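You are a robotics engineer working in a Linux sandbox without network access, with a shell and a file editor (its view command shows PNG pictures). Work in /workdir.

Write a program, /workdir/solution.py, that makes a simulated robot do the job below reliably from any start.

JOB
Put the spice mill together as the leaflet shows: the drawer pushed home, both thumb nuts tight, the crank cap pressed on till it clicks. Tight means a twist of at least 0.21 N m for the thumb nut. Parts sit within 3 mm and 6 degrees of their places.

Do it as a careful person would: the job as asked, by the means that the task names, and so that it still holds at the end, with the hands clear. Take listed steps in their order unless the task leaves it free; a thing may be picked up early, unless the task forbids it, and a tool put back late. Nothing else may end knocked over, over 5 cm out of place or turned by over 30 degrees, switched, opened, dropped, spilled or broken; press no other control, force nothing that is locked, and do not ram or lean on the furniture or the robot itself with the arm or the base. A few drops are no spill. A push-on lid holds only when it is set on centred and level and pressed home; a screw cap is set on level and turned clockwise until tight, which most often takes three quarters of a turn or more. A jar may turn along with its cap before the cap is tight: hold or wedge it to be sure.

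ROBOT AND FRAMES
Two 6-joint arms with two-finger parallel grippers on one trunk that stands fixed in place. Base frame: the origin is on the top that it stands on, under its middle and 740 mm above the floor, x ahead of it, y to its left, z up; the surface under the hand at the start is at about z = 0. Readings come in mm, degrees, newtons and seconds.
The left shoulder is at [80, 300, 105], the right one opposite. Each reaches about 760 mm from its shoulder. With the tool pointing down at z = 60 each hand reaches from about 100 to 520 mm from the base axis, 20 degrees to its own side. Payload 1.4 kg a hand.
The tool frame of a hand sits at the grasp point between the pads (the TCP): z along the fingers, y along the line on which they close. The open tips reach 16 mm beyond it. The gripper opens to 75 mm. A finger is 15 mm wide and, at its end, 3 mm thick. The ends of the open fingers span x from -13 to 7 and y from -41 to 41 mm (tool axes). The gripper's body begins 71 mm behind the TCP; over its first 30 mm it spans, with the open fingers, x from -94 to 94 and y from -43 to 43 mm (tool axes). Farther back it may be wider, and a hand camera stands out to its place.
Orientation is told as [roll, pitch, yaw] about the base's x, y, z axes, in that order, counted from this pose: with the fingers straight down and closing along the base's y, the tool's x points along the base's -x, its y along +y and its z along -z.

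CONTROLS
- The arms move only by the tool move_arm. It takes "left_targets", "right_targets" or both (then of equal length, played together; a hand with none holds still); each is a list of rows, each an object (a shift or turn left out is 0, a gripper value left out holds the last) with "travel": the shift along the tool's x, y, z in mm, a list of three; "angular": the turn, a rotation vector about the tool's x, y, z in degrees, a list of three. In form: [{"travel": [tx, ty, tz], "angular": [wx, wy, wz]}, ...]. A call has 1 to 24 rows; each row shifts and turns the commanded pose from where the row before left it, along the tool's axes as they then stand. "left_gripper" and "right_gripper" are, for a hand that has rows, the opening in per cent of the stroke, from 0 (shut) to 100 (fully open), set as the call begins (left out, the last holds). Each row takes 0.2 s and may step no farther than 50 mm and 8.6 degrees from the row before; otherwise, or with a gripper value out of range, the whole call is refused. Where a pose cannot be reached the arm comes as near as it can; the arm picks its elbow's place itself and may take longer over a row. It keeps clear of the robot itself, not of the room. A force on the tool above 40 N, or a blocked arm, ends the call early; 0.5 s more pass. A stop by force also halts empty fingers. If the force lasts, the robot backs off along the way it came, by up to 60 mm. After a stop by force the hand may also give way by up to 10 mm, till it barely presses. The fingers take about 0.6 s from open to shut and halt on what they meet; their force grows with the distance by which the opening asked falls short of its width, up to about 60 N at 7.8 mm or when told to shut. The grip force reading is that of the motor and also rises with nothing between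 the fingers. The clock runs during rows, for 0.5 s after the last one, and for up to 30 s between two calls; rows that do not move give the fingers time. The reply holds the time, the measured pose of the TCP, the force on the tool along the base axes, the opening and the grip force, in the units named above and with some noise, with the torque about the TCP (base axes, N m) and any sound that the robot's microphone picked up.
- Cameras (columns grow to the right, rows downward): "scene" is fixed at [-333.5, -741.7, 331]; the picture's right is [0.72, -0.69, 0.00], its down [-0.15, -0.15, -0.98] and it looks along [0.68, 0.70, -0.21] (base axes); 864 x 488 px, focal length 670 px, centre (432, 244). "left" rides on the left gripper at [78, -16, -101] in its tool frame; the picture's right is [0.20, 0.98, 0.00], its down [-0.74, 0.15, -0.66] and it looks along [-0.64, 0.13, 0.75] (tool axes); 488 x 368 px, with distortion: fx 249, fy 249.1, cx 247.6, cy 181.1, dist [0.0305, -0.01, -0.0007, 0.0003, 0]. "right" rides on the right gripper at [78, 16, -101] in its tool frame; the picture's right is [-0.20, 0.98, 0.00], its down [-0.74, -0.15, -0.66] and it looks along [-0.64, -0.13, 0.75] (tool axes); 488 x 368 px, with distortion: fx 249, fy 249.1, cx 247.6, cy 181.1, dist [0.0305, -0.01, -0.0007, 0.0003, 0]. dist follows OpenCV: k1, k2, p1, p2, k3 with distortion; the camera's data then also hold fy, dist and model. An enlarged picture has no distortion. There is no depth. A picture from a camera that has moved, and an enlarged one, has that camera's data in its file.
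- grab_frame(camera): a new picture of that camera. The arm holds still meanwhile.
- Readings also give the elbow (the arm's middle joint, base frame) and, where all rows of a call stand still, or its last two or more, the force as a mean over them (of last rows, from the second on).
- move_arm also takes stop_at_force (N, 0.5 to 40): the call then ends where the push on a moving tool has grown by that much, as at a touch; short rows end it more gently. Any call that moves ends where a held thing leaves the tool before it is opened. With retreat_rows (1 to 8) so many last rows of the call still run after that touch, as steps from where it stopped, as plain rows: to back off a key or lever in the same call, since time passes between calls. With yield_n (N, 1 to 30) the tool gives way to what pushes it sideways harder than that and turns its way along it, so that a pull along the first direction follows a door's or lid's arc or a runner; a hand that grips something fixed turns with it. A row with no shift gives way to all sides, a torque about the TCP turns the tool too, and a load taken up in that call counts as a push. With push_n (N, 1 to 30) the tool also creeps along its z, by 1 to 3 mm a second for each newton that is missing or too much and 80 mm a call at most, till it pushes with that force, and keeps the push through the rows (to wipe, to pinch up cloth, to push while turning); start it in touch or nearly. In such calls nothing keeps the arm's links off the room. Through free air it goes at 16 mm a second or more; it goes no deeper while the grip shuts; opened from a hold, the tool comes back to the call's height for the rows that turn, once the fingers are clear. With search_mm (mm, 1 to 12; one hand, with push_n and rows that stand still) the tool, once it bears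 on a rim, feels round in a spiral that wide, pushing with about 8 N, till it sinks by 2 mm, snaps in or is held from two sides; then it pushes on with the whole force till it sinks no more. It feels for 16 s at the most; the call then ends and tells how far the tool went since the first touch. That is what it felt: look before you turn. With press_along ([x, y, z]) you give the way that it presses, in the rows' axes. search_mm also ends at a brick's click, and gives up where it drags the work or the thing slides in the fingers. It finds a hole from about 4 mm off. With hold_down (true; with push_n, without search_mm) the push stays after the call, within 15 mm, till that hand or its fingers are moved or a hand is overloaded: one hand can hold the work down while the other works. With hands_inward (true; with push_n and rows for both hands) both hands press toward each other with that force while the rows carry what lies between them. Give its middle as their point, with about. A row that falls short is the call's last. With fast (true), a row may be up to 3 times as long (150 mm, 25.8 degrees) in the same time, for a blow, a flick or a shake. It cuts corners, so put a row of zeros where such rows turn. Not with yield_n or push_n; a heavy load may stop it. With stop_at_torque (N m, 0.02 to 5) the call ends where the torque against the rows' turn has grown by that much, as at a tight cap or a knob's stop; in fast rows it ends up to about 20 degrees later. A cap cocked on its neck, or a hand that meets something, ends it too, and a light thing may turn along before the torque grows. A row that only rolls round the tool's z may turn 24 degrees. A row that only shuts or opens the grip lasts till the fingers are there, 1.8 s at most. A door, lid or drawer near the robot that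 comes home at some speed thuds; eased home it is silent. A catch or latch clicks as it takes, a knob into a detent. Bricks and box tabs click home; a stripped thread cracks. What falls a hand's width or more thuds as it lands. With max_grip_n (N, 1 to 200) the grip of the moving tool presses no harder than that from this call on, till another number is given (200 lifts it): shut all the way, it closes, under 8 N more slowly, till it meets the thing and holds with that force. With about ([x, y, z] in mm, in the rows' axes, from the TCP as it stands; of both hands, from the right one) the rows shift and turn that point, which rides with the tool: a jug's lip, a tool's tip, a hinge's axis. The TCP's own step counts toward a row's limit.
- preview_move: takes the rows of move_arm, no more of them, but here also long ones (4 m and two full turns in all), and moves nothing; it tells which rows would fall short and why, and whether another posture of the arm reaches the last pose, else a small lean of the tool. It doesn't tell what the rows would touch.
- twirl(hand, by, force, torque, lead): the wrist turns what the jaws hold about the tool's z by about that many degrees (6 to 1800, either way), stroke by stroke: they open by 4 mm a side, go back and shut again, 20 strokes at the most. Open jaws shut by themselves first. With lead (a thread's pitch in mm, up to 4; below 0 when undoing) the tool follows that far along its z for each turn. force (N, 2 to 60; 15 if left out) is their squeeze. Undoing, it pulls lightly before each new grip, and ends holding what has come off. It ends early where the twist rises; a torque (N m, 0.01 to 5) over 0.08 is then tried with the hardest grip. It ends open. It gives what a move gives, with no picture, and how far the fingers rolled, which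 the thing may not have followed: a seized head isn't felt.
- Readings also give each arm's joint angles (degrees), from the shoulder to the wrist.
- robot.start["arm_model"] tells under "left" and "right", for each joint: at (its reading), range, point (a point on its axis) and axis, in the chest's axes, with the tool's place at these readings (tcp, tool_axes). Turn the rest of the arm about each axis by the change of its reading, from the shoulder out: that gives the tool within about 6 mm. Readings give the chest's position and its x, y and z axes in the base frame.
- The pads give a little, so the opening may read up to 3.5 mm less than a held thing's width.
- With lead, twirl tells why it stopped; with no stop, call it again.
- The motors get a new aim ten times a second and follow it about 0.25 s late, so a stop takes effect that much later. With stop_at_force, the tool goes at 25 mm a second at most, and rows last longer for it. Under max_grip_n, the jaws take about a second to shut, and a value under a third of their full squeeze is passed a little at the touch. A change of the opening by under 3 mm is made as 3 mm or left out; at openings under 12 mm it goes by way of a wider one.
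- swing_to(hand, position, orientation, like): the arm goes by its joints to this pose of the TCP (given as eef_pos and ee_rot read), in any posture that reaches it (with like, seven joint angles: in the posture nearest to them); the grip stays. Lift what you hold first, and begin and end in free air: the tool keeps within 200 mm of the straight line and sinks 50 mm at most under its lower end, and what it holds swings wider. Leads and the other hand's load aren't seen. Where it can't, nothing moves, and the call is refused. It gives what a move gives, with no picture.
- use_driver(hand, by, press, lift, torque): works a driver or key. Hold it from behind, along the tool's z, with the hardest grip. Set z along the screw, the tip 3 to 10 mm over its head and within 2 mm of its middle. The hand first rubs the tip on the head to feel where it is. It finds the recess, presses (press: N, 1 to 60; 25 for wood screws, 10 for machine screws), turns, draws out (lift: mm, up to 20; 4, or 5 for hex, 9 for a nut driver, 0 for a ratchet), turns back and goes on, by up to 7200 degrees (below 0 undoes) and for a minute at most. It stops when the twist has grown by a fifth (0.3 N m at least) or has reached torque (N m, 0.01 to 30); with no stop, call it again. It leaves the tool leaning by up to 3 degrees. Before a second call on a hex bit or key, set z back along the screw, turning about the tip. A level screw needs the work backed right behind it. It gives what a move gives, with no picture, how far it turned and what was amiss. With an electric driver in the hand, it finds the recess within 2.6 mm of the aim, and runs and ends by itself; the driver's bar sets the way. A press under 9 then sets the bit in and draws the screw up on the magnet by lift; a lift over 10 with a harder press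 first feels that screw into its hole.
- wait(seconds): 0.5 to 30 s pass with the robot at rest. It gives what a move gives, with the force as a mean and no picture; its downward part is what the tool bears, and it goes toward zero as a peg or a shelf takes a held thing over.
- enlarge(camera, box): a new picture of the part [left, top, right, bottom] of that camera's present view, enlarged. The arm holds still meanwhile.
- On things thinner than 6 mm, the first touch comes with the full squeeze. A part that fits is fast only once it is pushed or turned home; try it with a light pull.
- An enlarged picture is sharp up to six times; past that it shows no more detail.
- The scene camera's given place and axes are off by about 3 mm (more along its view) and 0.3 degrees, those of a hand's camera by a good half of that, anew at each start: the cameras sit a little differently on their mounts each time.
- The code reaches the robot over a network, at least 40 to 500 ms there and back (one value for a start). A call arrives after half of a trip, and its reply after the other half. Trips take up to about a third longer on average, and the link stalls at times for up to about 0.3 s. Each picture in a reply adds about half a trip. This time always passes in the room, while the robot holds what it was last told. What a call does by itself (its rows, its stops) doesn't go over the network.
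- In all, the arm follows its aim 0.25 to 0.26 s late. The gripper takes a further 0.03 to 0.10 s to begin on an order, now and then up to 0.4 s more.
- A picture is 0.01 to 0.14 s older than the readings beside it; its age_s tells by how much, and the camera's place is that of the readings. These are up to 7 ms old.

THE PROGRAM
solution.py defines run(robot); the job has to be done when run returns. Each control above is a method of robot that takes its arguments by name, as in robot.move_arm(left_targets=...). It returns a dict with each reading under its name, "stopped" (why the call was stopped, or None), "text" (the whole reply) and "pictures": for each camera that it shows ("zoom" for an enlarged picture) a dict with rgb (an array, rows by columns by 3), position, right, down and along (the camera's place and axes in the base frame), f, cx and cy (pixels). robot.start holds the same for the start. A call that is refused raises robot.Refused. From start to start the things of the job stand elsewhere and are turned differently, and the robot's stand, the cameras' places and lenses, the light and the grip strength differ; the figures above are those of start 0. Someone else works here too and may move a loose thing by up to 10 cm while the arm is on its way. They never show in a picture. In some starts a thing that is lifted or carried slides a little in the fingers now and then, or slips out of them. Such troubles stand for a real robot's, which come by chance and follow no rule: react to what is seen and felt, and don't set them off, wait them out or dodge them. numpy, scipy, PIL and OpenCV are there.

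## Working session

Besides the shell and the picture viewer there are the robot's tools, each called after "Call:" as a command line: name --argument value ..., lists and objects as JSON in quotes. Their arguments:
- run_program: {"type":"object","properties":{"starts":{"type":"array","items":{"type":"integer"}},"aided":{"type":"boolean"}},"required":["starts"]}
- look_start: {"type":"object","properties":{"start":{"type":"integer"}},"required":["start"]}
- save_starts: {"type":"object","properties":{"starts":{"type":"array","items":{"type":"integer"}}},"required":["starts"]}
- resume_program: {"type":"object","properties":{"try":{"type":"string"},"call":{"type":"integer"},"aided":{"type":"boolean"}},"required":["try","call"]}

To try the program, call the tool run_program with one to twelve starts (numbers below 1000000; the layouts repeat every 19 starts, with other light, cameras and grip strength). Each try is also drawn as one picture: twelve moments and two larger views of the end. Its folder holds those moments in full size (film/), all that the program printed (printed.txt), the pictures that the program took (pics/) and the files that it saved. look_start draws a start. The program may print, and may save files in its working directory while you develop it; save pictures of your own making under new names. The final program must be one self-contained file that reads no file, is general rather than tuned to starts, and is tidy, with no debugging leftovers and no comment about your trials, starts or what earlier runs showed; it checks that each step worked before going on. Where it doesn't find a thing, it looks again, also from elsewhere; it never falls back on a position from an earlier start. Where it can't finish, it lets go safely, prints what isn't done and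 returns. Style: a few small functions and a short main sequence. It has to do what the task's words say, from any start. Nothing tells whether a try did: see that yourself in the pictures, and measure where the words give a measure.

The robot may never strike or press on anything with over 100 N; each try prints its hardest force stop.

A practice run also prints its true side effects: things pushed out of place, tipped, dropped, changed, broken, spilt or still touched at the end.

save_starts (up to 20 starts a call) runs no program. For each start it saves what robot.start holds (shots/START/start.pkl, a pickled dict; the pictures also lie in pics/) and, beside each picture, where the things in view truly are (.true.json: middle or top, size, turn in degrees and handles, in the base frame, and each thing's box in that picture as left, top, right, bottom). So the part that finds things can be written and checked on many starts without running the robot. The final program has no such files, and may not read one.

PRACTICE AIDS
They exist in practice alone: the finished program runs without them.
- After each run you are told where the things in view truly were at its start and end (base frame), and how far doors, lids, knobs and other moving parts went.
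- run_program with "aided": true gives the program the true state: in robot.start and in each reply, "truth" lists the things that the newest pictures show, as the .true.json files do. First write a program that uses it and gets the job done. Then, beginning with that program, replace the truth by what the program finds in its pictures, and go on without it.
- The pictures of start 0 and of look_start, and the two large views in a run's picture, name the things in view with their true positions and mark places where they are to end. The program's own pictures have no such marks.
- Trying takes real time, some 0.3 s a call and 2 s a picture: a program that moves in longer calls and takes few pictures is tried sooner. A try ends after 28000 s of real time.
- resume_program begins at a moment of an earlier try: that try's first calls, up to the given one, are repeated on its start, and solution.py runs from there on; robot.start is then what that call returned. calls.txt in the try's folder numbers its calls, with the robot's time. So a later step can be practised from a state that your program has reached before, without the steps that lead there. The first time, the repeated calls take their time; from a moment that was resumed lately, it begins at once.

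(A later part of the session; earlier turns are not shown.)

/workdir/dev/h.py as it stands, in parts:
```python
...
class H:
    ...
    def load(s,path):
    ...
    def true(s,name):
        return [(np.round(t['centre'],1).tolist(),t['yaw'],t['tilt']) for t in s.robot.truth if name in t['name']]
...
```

```bash
cd /workdir; cat src/45_parts.py; ls runs | tail -12; ls runs/061_start23; cat dev/t16.py
```

```text
# ---------------------------------------------------------------- parts

def pinches(width, z0, z1, place=np.eye(4), merit=0.0):
    """Tool poses that pinch a strip from z0 to z1 of the place's axis, with their widths and merits."""
    pitches = np.arange(0, 181, 6)
    if z1 - z0 > 16:
        heights, spots = np.linspace(z0 + 5, z1 - 6, int((z1 - z0) / 12) + 1)[:, None] + 0 * pitches, shift(3, 0, -5)
    else:
        heights = (z0 + z1) / 2 + np.outer((0, 2, 3.5, 5), 2 * np.cos(np.radians(pitches)).clip(-0.5, 0.5))
        spots = shift([-1.5, 2.5], 0, [-11.5, -6])
    tools = combine(shift(z=heights) @ turn(Y, -pitches), DOWN, turn(Z, [0, 180]), spots)
    x, _, z = np.moveaxis(apply(inverse(tools), np.arange(z0, z1, 0.5)[:, None] * UP), -1, 0)
    touch = 0.5 * ((x < 4.5) & (x > np.interp(z, FINGER_Z, FINGER_BACK) + 2) & (abs(z) < 14.5)).sum(1)
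    tools, touch = place @ tools[touch >= 3], touch[touch >= 3]
    side_view = 1 - abs(tools[:, 2, :3] @ (0.61, 0, -0.79))
    return tools, np.full(len(tools), float(width)), merit + 3 * np.log(touch.clip(0, 14)) + 2 * side_view


def droop(degrees):
    """How the crank hangs on its square by the weight of its knob."""
    return shift(y=-13) @ turn(X, degrees) @ shift(y=13)


SLACKS = (14.0, 7.0, 3.0)
REVERSIBLE = ("hopper", "pillar", "bridge", "spacer", "ring")


def attitudes(part):
    """Turns that stand for all the ways in which the part may lie; a flat one tumbles only in a mishap."""
    if len(part.spins) < 3:
        yaws = turn(Z, np.arange(0, 360 / len(part.spins), 7.5))
        leans = [twist((0, 0, 0, 16 * np.cos(a), 16 * np.sin(a), 0)) for a in np.radians(np.arange(0, 360, 60))]
        tumbles = [*turn(Y, [90, 270]), *turn(X, [90, 180, 206])] if part.mishaps else []
        return np.concatenate([combine([np.eye(4), *leans], yaws), *(yaws @ tumble for tumble in tumbles)])
    count = int(max(0.05 * part.shape.size ** 2, 120))
    tilts = np.degrees(np.arccos(np.linspace(1, -1, count)))
    steepest = 97 if part.name in REVERSIBLE else 115 if part.shape is SHAFT else 181
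    return (turn(Z, 137.5 * np.arange(count)) @ turn(Y, tilts))[tilts < steepest]


class Part(Body):
    """A part of the mill: how it may be held, and where and how it goes on.

    seat is its place in the mill's frame, and it comes there from the direction way. At each of the
    gates, so many mm before its seat, it meets a guide. It may be let go at any of the stops, and
    then settles by one of the slumps. On the table it lies still at any of the tilts in rests.
    """

    def __init__(self, name, shape, weight, folds, strips, seat, gates, stops=(0,), way=UP, slumps=shift([0]), rests=(0,)):
        super().__init__(shape, None)
        self.name, self.weight, self.seat, self.way = name, weight, shift(*seat), np.array(way)
        self.gates, self.stops, self.slumps, self.rests = gates, np.array(stops), slumps, rests
        self.spins = turn(Z, np.arange(folds) * 360 / folds)
        self.mark = shape.middle + 45 * self.way * (1, 1, 0)  # a point that stays in view when it is on
        self.placed, self.mishaps, self.whereabouts, self.slack = False, 0, None, SLACKS[0]
        self.grasps, self.widths, self.merits = (np.concatenate(column) for column in zip(*strips))


def parts_list():
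    """The parts in the leaflet's order."""
    knob, across = shift(z=25.8) @ turn(Y, -90), turn(Z, 90)
    return [
        Part("drawer", DRAWER, 0.7, 1, [*(pinches(56.4, 8, 35.5, shift(16) @ turn(Z, yaw)) for yaw in (0, 180)),
                                   *(pinches(9.8, 20, 35.5, shift(-0.7, y) @ turn(Z, yaw), -2)
                                     for y, yaw in ((-17, 90), (17, 270))),
                                   *(pinches(17.4, 22, 35, knob @ turn(Z, yaw)) for yaw in (150, 180, 210))],
             (-52, 0, 13), [(87, "mill")], stops=(0, 12, 24, 36, 48), way=(-1, 0, 0)),
        Part("bush", BUSH, 0.35, 24, [pinches(24, 8, 17)], (0, 0, 64), [(8, "mill")], rests=(0, 90)),
        Part("shaft", SHAFT, 1.1, 24, [pinches(8, 40, 90), pinches(6.5, 117, 131, merit=-9)], (0, 0, 67), [(14, "bush")], rests=(96.6,)),
        Part("burr", BURR, 3.1, 2, [pinches(58, 8, 38, turn(Z, yaw)) for yaw in range(0, 180, 15)],
             (0, 0, 72), [(127, None), (103, "mill")], stops=(0, 12, 24)),
        Part("hopper", HOPPER, 1.1, 24, [pinches(50.6, 8, 48)], (0, 0, 104), [(95, None), (6, "burr")]),
        *(Part("pillar", PILLAR, 0.15, 24, [pinches(16, 10, 66)], (0, y, 80.3), [(95, "mill")], (0, 12)) for y in RODS),
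        Part("bridge", BRIDGE, 1.4, 2, [pinches(22, 0, 8, shift(y=y) @ across, -abs(y) / 20) for y in (-26, -13, 0, 13)],
             (0, 0, 152.4), [(47, "shaft"), (37, None), (30, None), (23, "mill")]),
        *(Part("nut", NUT, 0.4, 24, [pinches(28, 4, 14)], (0, y, 160.4), [(15, "mill")], (6,), rests=(0, 90)) for y in RODS),
        Part("spacer", SPACER, 0.05, 24, [pinches(18, 0, 14)], (0, 0, 160.4), [(39, "shaft"), (29, None), (22, None)]),
        Part("ring", RING, 0.1, 24, [pinches(34, 0, 9)], (0, 0, 174.4), [(25, "shaft"), (15, None), (8, None)]),
        Part("crank", CRANK, 0.6, 1,
             [*(pinches(width, 0, 8, shift(y=y) @ turn(Z, yaw), y / 20) for width, y in ((22, 0), (14, -32)) for yaw in (90, 270)),
              *(pinches(23.4, 26, 35, shift(y=-69.3) @ turn(Z, yaw), -11) for yaw in range(0, 360, 20))],
             (0, 0, 183.4), [(16, "shaft"), (6, None)], slumps=droop([11, 7, 3])),
        Part("cap", CAP, 0.05, 24, [pinches(20, 0, 13)], (0, 0, 191.4), [(8, "crank")], (4,), rests=(0, 90))]
056_start26
056_start28
057_start12
057_start28
058_start13
058_start15
059_start14
059_start16
060_start18
060_start3
061_start23
061_start27
calls.txt
film
film.png
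fit0069_board_board.jpg
fit0070_hopper_match.jpg
fit0071_drawer_match.jpg
fit0072_burr_match.jpg
fit0073_shaft_match.jpg
fit0076_hopper_confirm.jpg
fit0079_drawer_confirm.jpg
fit0082_burr_confirm.jpg
fit0085_shaft_confirm.jpg
fit0089_bush_match.jpg
fit0092_bush_confirm.jpg
fit0097_board_board.jpg
fit0098_ring_match.jpg
fit0099_nut_match.jpg
fit0100_nut_match.jpg
fit0101_nut_match.jpg
fit0102_crank_match.jpg
fit0103_pillar_match.jpg
fit0104_pillar_match.jpg
fit0105_pillar_match.jpg
fit0106_bridge_match.jpg
fit0107_bridge_match.jpg
fit0108_spacer_match.jpg
fit0111_ring_confirm.jpg
fit0114_nut_confirm.jpg
fit0117_nut_confirm.jpg
fit0120_crank_confirm.jpg
fit0123_pillar_confirm.jpg
fit0125_pillar_confirm.jpg
fit0128_bridge_confirm.jpg
fit0130_spacer_confirm.jpg
fit0134_cap_match.jpg
fit0137_cap_confirm.jpg
fit0145_drawer_fit.jpg
fit0147_drawer_fit.jpg
fit0151_drawer_fit.jpg
fit0155_drawer_fit.jpg
fit0163_drawer_fit.jpg
fit0174_drawer_result.jpg
fit0181_drawer_fit.jpg
fit0183_drawer_fit.jpg
fit0195_drawer_result.jpg
fit0203_bush_fit.jpg
fit0205_bush_fit.jpg
fit0210_bush_fit.jpg
fit0213_bush_fit.jpg
fit0219_bush_fit.jpg
fit0227_bush_result.jpg
fit0235_shaft_fit.jpg
fit0237_shaft_fit.jpg
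fit0243_shaft_fit.jpg
fit0247_shaft_fit.jpg
fit0252_shaft_fit.jpg
fit0260_shaft_result.jpg
fit0267_burr_fit.jpg
fit0269_burr_fit.jpg
fit0276_burr_fit.jpg
fit0280_burr_fit.jpg
fit0291_burr_fit.jpg
fit0307_burr_result.jpg
fit0314_hopper_fit.jpg
fit0316_hopper_fit.jpg
fit0320_hopper_fit.jpg
fit0323_hopper_fit.jpg
fit0334_hopper_fit.jpg
fit0342_hopper_result.jpg
fit0350_pillar_fit.jpg
fit0352_pillar_fit.jpg
fit0357_pillar_fit.jpg
fit0360_pillar_fit.jpg
fit0369_pillar_fit.jpg
fit0383_pillar_result.jpg
fit0391_pillar_fit.jpg
fit0393_pillar_fit.jpg
fit0397_pillar_fit.jpg
fit0400_pillar_fit.jpg
fit0405_pillar_fit.jpg
fit0418_pillar_result.jpg
fit0425_bridge_fit.jpg
fit0427_bridge_fit.jpg
fit0431_bridge_fit.jpg
fit0434_bridge_fit.jpg
fit0443_bridge_fit.jpg
fit0457_bridge_fit.jpg
fit0468_bridge_result.jpg
fit0476_nut_fit.jpg
fit0478_nut_fit.jpg
fit0483_nut_fit.jpg
fit0486_nut_fit.jpg
fit0491_nut_fit.jpg
fit0499_nut_result.jpg
fit0507_nut_fit.jpg
fit0509_nut_fit.jpg
fit0514_nut_fit.jpg
fit0518_nut_fit.jpg
fit0523_nut_fit.jpg
fit0531_nut_result.jpg
fit0538_nut_fit.jpg
fit0540_nut_fit.jpg
fit0604_nut_fit.jpg
fit0606_nut_fit.jpg
fit0671_nut_fit.jpg
fit0673_nut_fit.jpg
fit0690_spacer_fit.jpg
fit0692_spacer_fit.jpg
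fit0697_spacer_fit.jpg
fit0700_spacer_fit.jpg
fit0705_spacer_fit.jpg
fit0716_spacer_result.jpg
fit0724_ring_fit.jpg
fit0726_ring_fit.jpg
fit0730_ring_fit.jpg
fit0734_ring_fit.jpg
fit0743_ring_fit.jpg
fit0753_ring_result.jpg
fit0768_shaft_fit.jpg
fit0770_shaft_fit.jpg
fit0789_crank_fit.jpg
fit0791_crank_fit.jpg
fit0798_crank_fit.jpg
fit0801_crank_fit.jpg
fit0810_crank_fit.jpg
fit0818_crank_result.jpg
fit0826_cap_fit.jpg
fit0828_cap_fit.jpg
fit0833_cap_fit.jpg
fit0836_cap_fit.jpg
fit0841_cap_fit.jpg
fit0851_cap_result.jpg
fit0858_cap_fit.jpg
fit0860_cap_fit.jpg
fit0875_crank_crank.jpg
joints.txt
notes.txt
pics
printed.txt
resets.txt
solution.py
state_end.pkl
state_prep.pkl
state_s0.pkl
state_s1.pkl
state_s10.pkl
state_s11.pkl
state_s12.pkl
state_s13.pkl
state_s14.pkl
state_s15.pkl
state_s16.pkl
state_s17.pkl
state_s18.pkl
state_s19.pkl
state_s2.pkl
state_s20.pkl
state_s3.pkl
state_s4.pkl
state_s5.pkl
state_s6.pkl
state_s7.pkl
state_s8.pkl
state_s9.pkl
texts.txt
truth.pkl
def run(robot):
    import sys,traceback,pickle,json; sys.path.insert(0,'/workdir/dev')
    import h
    H=h.H(globals(),robot); O=json.load(open('/workdir/dev/opts.json')); O={**O,**O.get(str(H.S),{})}
    cell=None
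    try:
        if 'state' in O: cell=H.load(O['state'])
        else:
            cell=Cell(H.robot); [rise(a) for a in cell.arms]; prepare(cell); H.save(cell,'prep'); survey_table(cell); H.save(cell,'s0'); H.compare(cell)
        H.cell=cell
        drops=dict(O.get('drop',{})); hover=Placing.hover
        def hover2(pl):
            hover(pl)
            if pl.part.name in drops:
                d=drops.pop(pl.part.name); a=pl.arm; a.line(shift(*d)@a.tool); a.grip(a.gap+16); raise Trouble('test drop')
        Placing.hover=hover2; Arm.has_lost_load=property(lambda s: s.load and (abs(s.gap-s.holding_gap)>4 or "left the tool" in s.reply["text"]))
        for k,(step,part) in enumerate(job_steps(cell)):
            if O.get('first',0)<=k<O.get('last',99) and not (step is tighten and O.get('skip')):
                persist(cell,step,part); H.note('TRUE',H.errors(cell,[part])); H.save(cell,f's{k+1}')
    except Exception: traceback.print_exc(file=sys.stdout,limit=-4)
    stand_down(cell)
    H.save(cell,'end'); print(H.errors(cell,[p for p in cell.parts if p.placed])); print('calls',H.robot.calls,'real',round(h.time.time()-H.t0))
```

```bash
cd /workdir; for d in runs/061_start23 runs/061_start27 runs/049_start29 runs/055_start24 runs/060_start18 runs/060_start3; do echo == $d; tail -4 $d/printed.txt | cut -c1-900; done; cat dev/h.py
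```

```text
== runs/061_start23
calls 137 cpu 91 real 270 board [1 0] | board [2 0] | drawer [ 0 -1  0] | bush [0 0 0] | shaft [ 0 -1  0] | burr [0 0 0] | hopper [0 0 0] | pillar [2 0 0] | pillar [2 0 0] | bridge [1 0 0] | nut [1 0 0] | nut [ 2  0 -1] | spacer [ 1 -1  0] | ring [ 2 -2  0] | crank [1 0 0] | cap [1 0 0]
drawer [-1 -1 -1] t0 y-1 | bush [0 0 0] t0 | shaft [0 0 1] t1 | burr [ 0 -1  0] t0 y180 | hopper [0 0 0] t0 | pillar [0 0 0] t0 | pillar [ 0 96  0] t0 | bridge [0 1 0] t0 y-1 | nut [0 0 0] t0 | nut [ 0 96  0] t0 | spacer [0 0 1] t5 | ring [ 0 -1  0] t5 | crank [ 0 -2 -2] t5 y-1 | cap [ 0 -1  1] t1 mill [371.0, 10.0] -90.0
calls 879 real 1927
== runs/061_start27
calls 148 cpu 100 real 272 board [ 1 -1] | board [ 1 -1] | drawer [0 0 0] | bush [1 1 0] | shaft [1 0 0] | burr [1 0 0] | hopper [1 0 0] | pillar [2 0 0] | pillar [2 0 0] | bridge [1 0 0] | nut [1 0 0] | nut [1 0 0] | spacer [ 2 -1  0] | ring [1 0 0] | crank [1 0 0] | cap [ 2 -1  0]
bridge: the right arm stopped: stopped in row 6 (right hand): the held thing left the tool; the commanded pose is now the measured one
drawer [ 0  0 -1] t0 y-1 | bush [0 1 0] t0 | shaft [0 0 1] t1 | burr [ 0 -1  0] t0 y180 | hopper [ 0 -1  0] t0 | pillar [  0 -97   0] t0 | pillar [ 0 -1  0] t0 | bridge [0 0 0] t180 y180 | nut [  0 -96   0] t0 | nut [0 0 0] t0 | spacer [0 0 1] t4 | ring [ 0 -1  0] t5 | crank [ 0 -3 -2] t5 y1 | cap [ 0 -1  1] t1 mill [370.0, -190.0] -90.0
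calls 977 real 1948
== runs/049_start29
nut: the left arm stopped: stopped in row 5 (left hand): the held thing left the tool; the commanded pose is now the measured one
ring: the ring is not between the fingers
drawer [ 0 -1 -1] t0 y0 | bush [0 1 0] t0 | shaft [0 0 0] t1 | burr [0 0 0] t0 y0 | hopper [0 1 0] t0 | pillar [  0 -96   0] t0 | pillar [0 0 0] t0 | bridge [0 1 0] t0 y180 | nut [0 0 0] t0 | nut [ 0 96  0] t0 | spacer [0 0 0] t1 | ring [0 0 0] t4 | crank [-2 -2 -2] t4 y-1 | cap [0 0 1] t1 mill [370.0, -190.0] -90.0
calls 863 real 2637
== runs/055_start24
calls 151 cpu 94 real 324 board [ 1 -1] | board [0 0] | drawer [ 1 -1  0] | bush [ 0 -1  0] | shaft [0 0 0] | burr [ 1 -2  0] | hopper [ 0 -1  0] | pillar [ 0 -1  0] | pillar [ 0 -2  0] | bridge [ 0 -1  0] | nut [ 0 -1  0] | nut [ 0 -1  0] | spacer [ 0 -2  0] | ring [ 0 -1  0] | crank [ 0 -1  0] | cap [0 0 0]
nut: the nut is not where it was
drawer [-2  0 -1] t0 y0 | bush [0 1 0] t0 | shaft [0 0 1] t1 | burr [0 0 0] t0 y180 | hopper [0 0 0] t0 | pillar [ -2 -96   0] t0 | pillar [-2  0  0] t0 | bridge [0 0 0] t0 y-1 | nut [  0 -96   0] t0 | nut [0 0 0] t0 | spacer [0 0 1] t4 | ring [ 0 -1  0] t5 | crank [ 0 -2 -2] t5 y-1 | cap [ 0 -1  1] t1 mill [371.0, 110.0] -90.0
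calls 883 real 2257
== runs/060_start18
calls 177 cpu 128 real 352 board [-1 -1] | board [0 0] | drawer [0 0 0] | bush [0 0 0] | shaft [1 0 0] | burr [-1  0  0] | hopper [0 0 0] | pillar [0 0 0] | pillar [1 0 0] | bridge [0 0 0] | nut [0 0 0] | nut [0 0 0] | spacer [ 0 -1  0] | ring [ 0 -1  0] | crank [0 0 0] | cap [0 0 0]
pillar: the pillar does not go on
drawer [-1 -1 -1] t0 y0 | bush [0 0 0] t0 | shaft [2 0 0] t0 | burr [0 1 0] t0 y0 | hopper [0 1 0] t0 | pillar [  0 -96   0] t0 | pillar [0 0 0] t0 | bridge [0 0 1] t0 y0 | nut [  0 -96   6] t0 | nut [0 0 6] t0 | spacer [2 0 1] t177 | ring [0 0 0] t3 | crank [ 0 -1 -1] t3 y0 | cap [2 0 1] t0 mill [370.0, 110.0] -90.0
calls 808 real 1613
== runs/060_start3
crank: the right arm stopped: stopped in row 8 (right hand): the force on the tool passed its limit at 40 N (the readings are from after the stop); the commanded pose is now the measured one
crank: the right arm stopped: stopped in row 8 (right hand): the force on the tool passed its limit at 40 N (the readings are from after the stop); the commanded pose is now the measured one
drawer [-1  1 -1] t0 y-2 | bush [0 0 0] t0 | shaft [2 0 0] t1 | burr [ 0 -1  0] t0 y180 | hopper [0 0 0] t0 | pillar [  0 -96   0] t0 | pillar [0 0 0] t0 | bridge [0 0 1] t180 y0 | nut [0 0 6] t0 | nut [ 0 96  6] t0 | spacer [ 2 -1  0] t0 | ring [ 2 -1  0] t3 | crank [ 2 -3 -1] t3 y0 | cap [ 2 -2  1] t1 mill [370.0, -40.0] -90.0
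calls 932 real 2128
"practice harness"
import sys,time,types,pickle,os,glob,json
import numpy as np, cv2
import dbg, truth
class H:
    def __init__(s,G,robot):
        s.G=G; s.L=types.SimpleNamespace(**G); s.robot=dbg.Spy(robot); s.n=0; s.S=dbg.startno(); s.t0=time.time(); s.log=open('notes.txt','w'); s.base=0; s.quiet=()
        G['note']=s.note; A=G['Arm']; play=A.play; jl=open('joints.txt','w')
        def logged(a,path,*x,**k):
            d=np.sign(np.diff([a.joints,*path],axis=0)[-1].round(1)); play(a,path,*x,**k)
            print(s.base+s.robot.calls,a.name[0],a.load and a.load.name,''.join('-0+'[int(v)+1] for v in d),(a.goal-a.joints).round(2),a.reply[a.name+'_force'],a.reply[a.name+'_ft_torque'],file=jl,flush=True)
        A.play=logged
        send,reset=A.send,A.reset_aim; rl=open('resets.txt','w')
        def sent(a,aims,*x,**k):
            a.__dict__.setdefault('hist',[]).extend(np.array(aims)); send(a,aims,*x,**k)
        def reset2(a):
            q=a.motors.copy(); h=np.array(a.__dict__.pop('hist',[a.aim])); t=time.time()
            try: reset(a)
            except Exception as e: print('REFUSED',e,file=rl); raise
            P=s.L.frames(h)[-1][:,:3,3]
            print(s.base+s.robot.calls,a.name[0],round(abs(a.motors-q).max(),2),(a.motors-q).round(1),len(h),'lee',s.L.leeway(h).min().round(1),h.min(0).round(),h.max(0).round(),P.min(0).round(),P.max(0).round(),round(time.time()-t,1),file=rl,flush=True)
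        A.send,A.reset_aim=sent,reset2
    def note(s,*a,views=None,part=None,fit=None,others=(),pose=None):
        f=lambda x:(f'{x:.2f}' if isinstance(x,(float,np.floating)) else np.array2string(np.asarray(x,float),precision=1,suppress_small=True,separator=' ').replace('  ',' ') if isinstance(x,(np.ndarray,list,tuple)) else str(x))
        t=f'{s.base+s.robot.calls} '+' '.join(map(f,a))
        if a[0] in('fit','result') and getattr(s,'cell',None): t+=' T '+s.off(part,fit.motion@part.pose if pose is None else pose)
        if views is not None:
            L=s.L; b=L.Body(part.shape,fit.motion@part.pose if pose is None else pose)
            dbg.sheet([dbg.up(v,dbg.overlay(L,v,[b],others=others,col=(0,255,255))) for v in views],len(views),f'fit{s.base+s.robot.calls:04d}_{getattr(part,"name","board")}_{a[0]}.jpg')
        print(t,file=s.log,flush=True)
    def save(s,cell,tag):
        st=dict(calls=s.base+s.robot.calls,mill=cell.mill.pose,boards=[b.pose for b in cell.boards],unseen=cell.unseen.pose,
          parts=[{k:v for k,v in vars(p).items() if k in('pose','placed','whereabouts','mishaps')} for p in cell.parts],
          arms=[{**{k:v for k,v in vars(a).items() if k not in('robot','load','reply','partner')},'load':cell.parts.index(a.load) if a.load else None} for a in cell.arms])
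        pickle.dump(st,open(f'state_{tag}.pkl','wb')); s.note('== saved',tag,f'cpu {time.process_time():.0f} real {time.time()-s.t0:.0f} clock',cell.arms[0].reply.get('clock'))
    def load(s,path):
        st=pickle.load(open(path,'rb')); L=s.L; s.base=st['calls']
        s.robot.start=dict(s.robot.start,pictures={n:a['lens'] for n,a in zip(('left','right'),st['arms'])})
        cell=L.Cell(s.robot); cell.mill.pose=cell.backdrop.pose=st['mill']; cell.unseen.pose=st['unseen']
        for b,p in zip(cell.boards,st['boards']): b.pose=p
        for p,d in zip(cell.parts,st['parts']): vars(p).update({k.replace('haunt','whereabouts'):v for k,v in d.items() if k!='seat'})
        for a,d in zip(cell.arms,st['arms']):
            vars(a).update(d); a.commanded=d.get('commanded',L.frames(a.aim)[-1]); a.load=None if d['load'] is None else cell.parts[d['load']]
        return cell
    def true(s,name):
        return [(np.round(t['centre'],1).tolist(),t['yaw'],t['tilt']) for t in s.robot.truth if name in t['name']]
    def truth_survey(s,cell):
        L=s.L; W=dbg.to_mine(L,cell)
        for arm,sg in zip(cell.arms,(1,-1)):
            for x in (220,450):
                try: cell.look_from(arm,np.array([x,cell.mill.pose[1,3]+sg*300,10.]),(200,380),lambda w:w[:,2]); arm.picture()
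                except L.Trouble: pass
            cell.park(arm)
        pickle.dump(s.robot.truth,open(f'/workdir/dev/truth_{s.S%19}.pkl','wb'))
        truth.seed(L,cell,s.robot.truth,W); cell.unseen.pose=None
        s.note('missing',*[p.name for p in cell.parts if p.pose is None],'tilted',*[p.name for p in cell.parts if p.pose is not None and 5<p.t['tilt']<170])
    def compare(s,cell):
        L=s.L; T=s.robot.truth; Wi=L.inverse(dbg.to_mine(L,cell)); out=[]
        pickle.dump(T,open('truth.pkl','wb'))
        for b,n in zip(cell.boards,('burr board','parts board')):
            t=[t for t in T if n in t['name']]
            out.append('board -' if b.pose is None or not t else f"board {np.round((Wi@b.pose)[:2,3]-t[0]['centre'][:2]).astype(int)}")
        for p in cell.parts:
            ts=[t for t in T if truth.NAMES.get(t['name'])==p.name]
            if p.pose is None or not ts: out.append(f'{p.name} MISSING'); continue
            m=L.apply(Wi,p.middle); t=min(ts,key=lambda t:L.length(m-t['centre'])); e=m-t['centre']; tilt=L.angle_between(p.pose[:3,2],L.UP)
            dt=min(abs(tilt-t['tilt']),abs(180-tilt-t['tilt']) if p.name in L.REVERSIBLE else 999)
            out.append(f"{p.name} {np.round(e).astype(int)}"+(f" tilt {tilt:.0f}/{t['tilt']}" if dt>2 else ''))
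        print(f'calls {s.robot.calls} cpu {time.process_time():.0f} real {time.time()-s.t0:.0f}',' | '.join(out),flush=True)
    def errors(s,cell,parts):
        L=s.L; T=s.robot.truth; m=[t for t in T if t['name']=='mill body']
        if not m: return 'no truth'
        m=m[0]; M=L.shift(*m['centre'][:2])@L.turn(L.Z,m['yaw']+90)@L.shift(16.5); out=[]
        for p in parts:
            ts=[t for t in T if truth.NAMES.get(t['name'])==p.name]
            if not ts: continue
            want=L.apply(p.seat,p.shape.middle); t=min(ts,key=lambda t:L.length(L.apply(L.inverse(M),t['centre'])-want))
            e=L.apply(L.inverse(M),t['centre'])-want
            out.append(f"{p.name} {np.round(e).astype(int)} t{t['tilt']}"+(f" y{t['yaw']-m['yaw']:.0f}" if len(p.spins)<3 else ''))
        return ' | '.join(out)+f" mill {m['centre'][:2]} {m['yaw']}"
    def off(s,p,pose):
        L=s.L; ts=[t for t in s.robot.truth if truth.NAMES.get(t['name'])==p.name]
        if not ts: return ''
        m=L.apply(L.inverse(dbg.to_mine(L,s.cell))@pose,p.shape.middle); t=min(ts,key=lambda t:L.length(m-t['centre']))
        return f"{np.round(m-t['centre']).astype(int)} {L.angle_between(pose[:3,2],L.UP):.0f}/{t['tilt']}"
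```

View /workdir/runs/061_start27/film.png

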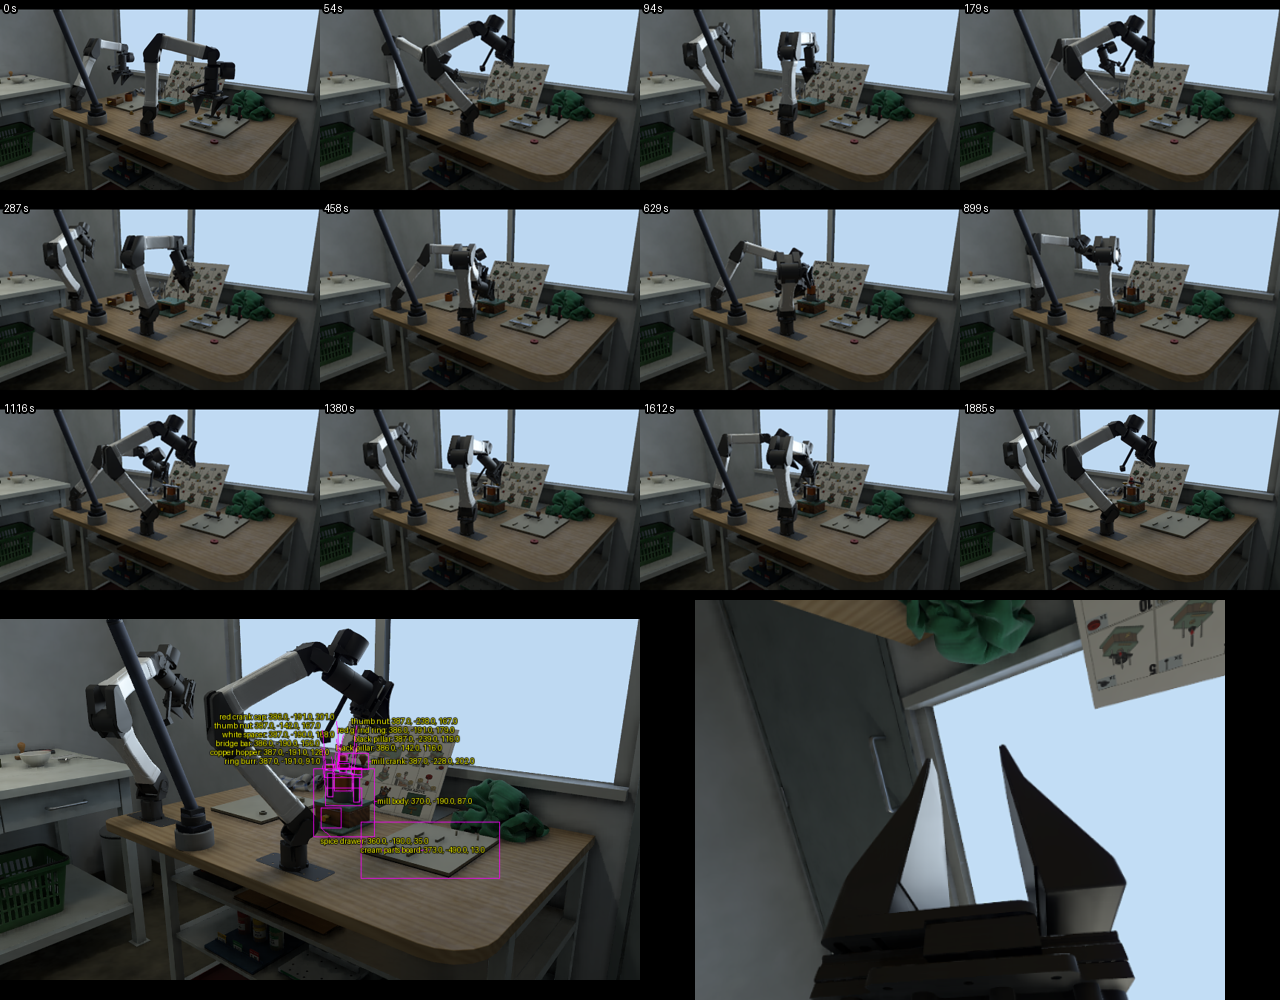

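```bash
cd /workdir; ls runs/061_start27/film; grep -n -A14 "crank" runs/061_start27/notes.txt | tail -70 | cut -c1-220; ls shots | head; python3 - <<'E'
import json,glob
f=sorted(glob.glob('/workdir/shots/0/pics/*scene*.true.json'))
print(f)
for t in json.load(open(f[0])): print(t)
E
```

```text
00_0s.png
01_54s.png
02_94s.png
03_179s.png
04_287s.png
05_458s.png
06_629s.png
07_899s.png
08_1116s.png
09_1380s.png
10_1612s.png
11_1885s.png
46-154 room 12.00
47-156 fit drawer 1 [70.3] [-0.4 0. -0.6 0.  0.1 -0. ] T [ 0  0 -1] 0/0
48-160 at grasp [0.3 0. 0.9 0. 0.1 0.1] [-16.  -0.  43.6]
49-161 gripped 16.80 17.40 48.80 [ 0.4 -0.  0.8 0.1 0.1 0.2]
50-163 fit drawer 1 [71.9] [ 0.5 0.3 1.1 0.2 -0.4 -0.3] T [ 0  0 -1] 0/0
51-163 place 8.26 0
52-166 fit drawer 1 [66.3] [ 0.6 -0.4 -0.3 -0.1 0. -0.4] T [ 2 -1  0] 0/1
--
556:878 pick crank right 13.32 [ 0.8 -0.3 -0.6] -0.81
557:886 fit crank 1 [66.9] [ 0.7 0.5 0.1 -0.5 0.1 -0.3] T [4 0 0] 1/0
558-886 room 5.60
559:888 fit crank 1 [67.9] [ 0.1 -0.3 0.  0.1 -0.1 -0.2] T [4 0 0] 0/0
560-893 at grasp [-0.5 0.9 0.5 -0.1 -0.2 0. ] [36.1 65.1 4.8]
561-894 gripped 22.10 23.40 48.10 [-0.7 2.2 0.7 -0.1 -0.2 -0.1]
562:896 fit crank 1 [66.] [-0.1 0.4 0.3 0.1 -0.5 0.3] T [4 1 0] 1/0
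563-896 place 7.45 0
564:899 fit crank 1 [56.9] [ 0.2 0.1 0. -0.1 -0.1 -0.2] T [2 1 0] 0/0
565-899 place 7.46 0
566-905 slides [0.8 0.7] [0.2 0.2 0.7] [-0.5 0. -0. ]
567-905 mill 0.58 [ 0.1 -0.2 -0.  0. -0.  0.1]
568-905 anchor 0.69 [-0.1 -0.1 -0.1 0. -0. -0. ]
569-905 anchor 0.56 [ 0. -0.3 -0.2 0. -0.  0.1]
570:905 fit crank 1 [50.9 57.7] [-1.7 -0.4 0.3 0.1 0.1 1. ] T [ 1  0 -1] 0/1
571-905 guide shaft 0.49 [-0. -0.  0.5 0.2 -0.3 0. ]
572-905 miss [-1.3 0.5 8. ] [-0.7 -0.4] [0.2 0.3 0.8]
573-907 lined [0.3 0.2 1.7]
574-908 hop 0 16 [ 1.1 -0.5 -4.1] [ 0.4 0.4 -0.4]
575-909 hop 0 6 [ 0.  0.8 -3.4] [1.8 0.6 0. ]
576-910 seated [-0.5 0.1 -0.7] -0.66 [-0.5 0.1 1.1]
577-914 slides [0.5 0.5] [-0.7 0.3 -1. ] [0.1 0.2 0.3]
578-914 mill 0.42 [ 0.2 0.2 -0. -0.  0.  0.1]
579-914 anchor 0.40 [ 0.  0.2 0. -0.  0.  0. ]
580-914 anchor 0.44 [ 0. -0.1 -0.  0.  0. -0. ]
581:914 result crank [54.5 58.3] [-0.3 -0.2 -1.3 -1.6 -0.9 -0.7] T [1 0 0] 9/10
582:914 TRUE crank [-2 -3 -4] t10 y-1 mill [370.0, -190.0] -90.0
583-914 == saved s17 cpu 263 real 1833 clock 1761.30
584-914 pick cap right 20.61 [ 0.3 -0.7 -0.7] -0.74
585-922 fit cap 1 [61.5] [-0.1 0.3 -0.1 -0.4 -0.2 -0. ] T [ 3 -1 -1] 0/0
586-922 room 3.51
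587-924 fit cap 5 [43.9] [-0.2 -0.1 -0.3 0. -0.1 0. ] T [ 3 -1 -1] 0/0
588-925 at grasp [-0.6 0.1 -0.7 0.1 -0.2 0.1] [ 8.9 0. 18.2]
589-926 gripped 18.50 20.00 47.30 [-0.7 0.7 -0.9 0. -0.3 0.1]
590-928 fit cap 1 [54.3] [-0.1 0.8 0.4 0.5 0.4 0. ] T [ 2 -2  0] 0/0
591-928 place 6.87 4
592-932 fit cap 1 [70.5] [-0.2 -0.5 0.1 0.2 0. -0. ] T [0 0 0] 1/1
593-932 place 6.73 4
594-937 slides [0.6 0.6] [ 0.4 -0.4 -0.4] [-0.4 -0.7 0.5]
595-937 mill 0.48 [-0.1 -0.1 -0.  0.  0.  0.1]
596-937 anchor 0.53 [-0.2 -0.7 0.3 -0.  0.1 0.1]
--
599:937 guide crank 0.59 [-0.1 0.2 -1.3 -1.5 -0.9 -1. ]
600-937 miss [ 1.5 -0.1 6.1] [-0.3 0.8] [ 0.2 0.5 -0.1]
601-939 lined [0.5 0.1 1.5]
602-940 hop 0 8 [ 0.4 1.6 -5.1] [0.7 0.3 2. ]
603-941 seated [ 0. -0.7 2.7] -1.34 [0.6 1.5 0. ]
604-945 slides [0.7 0.6] [0.4 0.2 0.8] [ 0.4 -0.4 -0.4]
605-945 mill 0.51 [-0.2 0.1 0.  0.  0.  0.1]
606-945 anchor 0.51 [-0.8 0.4 0.6 0.1 0. -0.1]
607-945 anchor 0.55 [-0.2 -0.4 0.2 0.  0.  0.1]
608-945 result cap [77.1 66.6] [ 0.1 -0.7 -1.6 1.3 -0.2 0. ] T [1 0 0] 1/4
609-945 TRUE cap [ 0 -1  2] t4 mill [370.0, -190.0] -90.0
610-945 == saved s18 cpu 270 real 1889 clock 1814.10
611-945 pick cap right 33.67 [ 0.5 0. -0.9] -0.50
612-952 fit cap 1 [48.1] [-0. -1.  0.2 0.7 -0. -0. ] T [0 0 0] 1/4
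613-952 room 4.52
--
628:972 crank 0.53 [-0.3 -0.3 0.1 3.9 -0.3 0.5]
629:972 TRUE crank [ 0 -3 -2] t5 y1 mill [370.0, -190.0] -90.0
630-972 == saved s20 cpu 276 real 1941 clock 1866.90
631-977 == saved end cpu 276 real 1948 clock 1881.30
0
1
10
11
12
13
14
15
16
17
['/workdir/shots/0/pics/000_scene.true.json']
time_s
things
```

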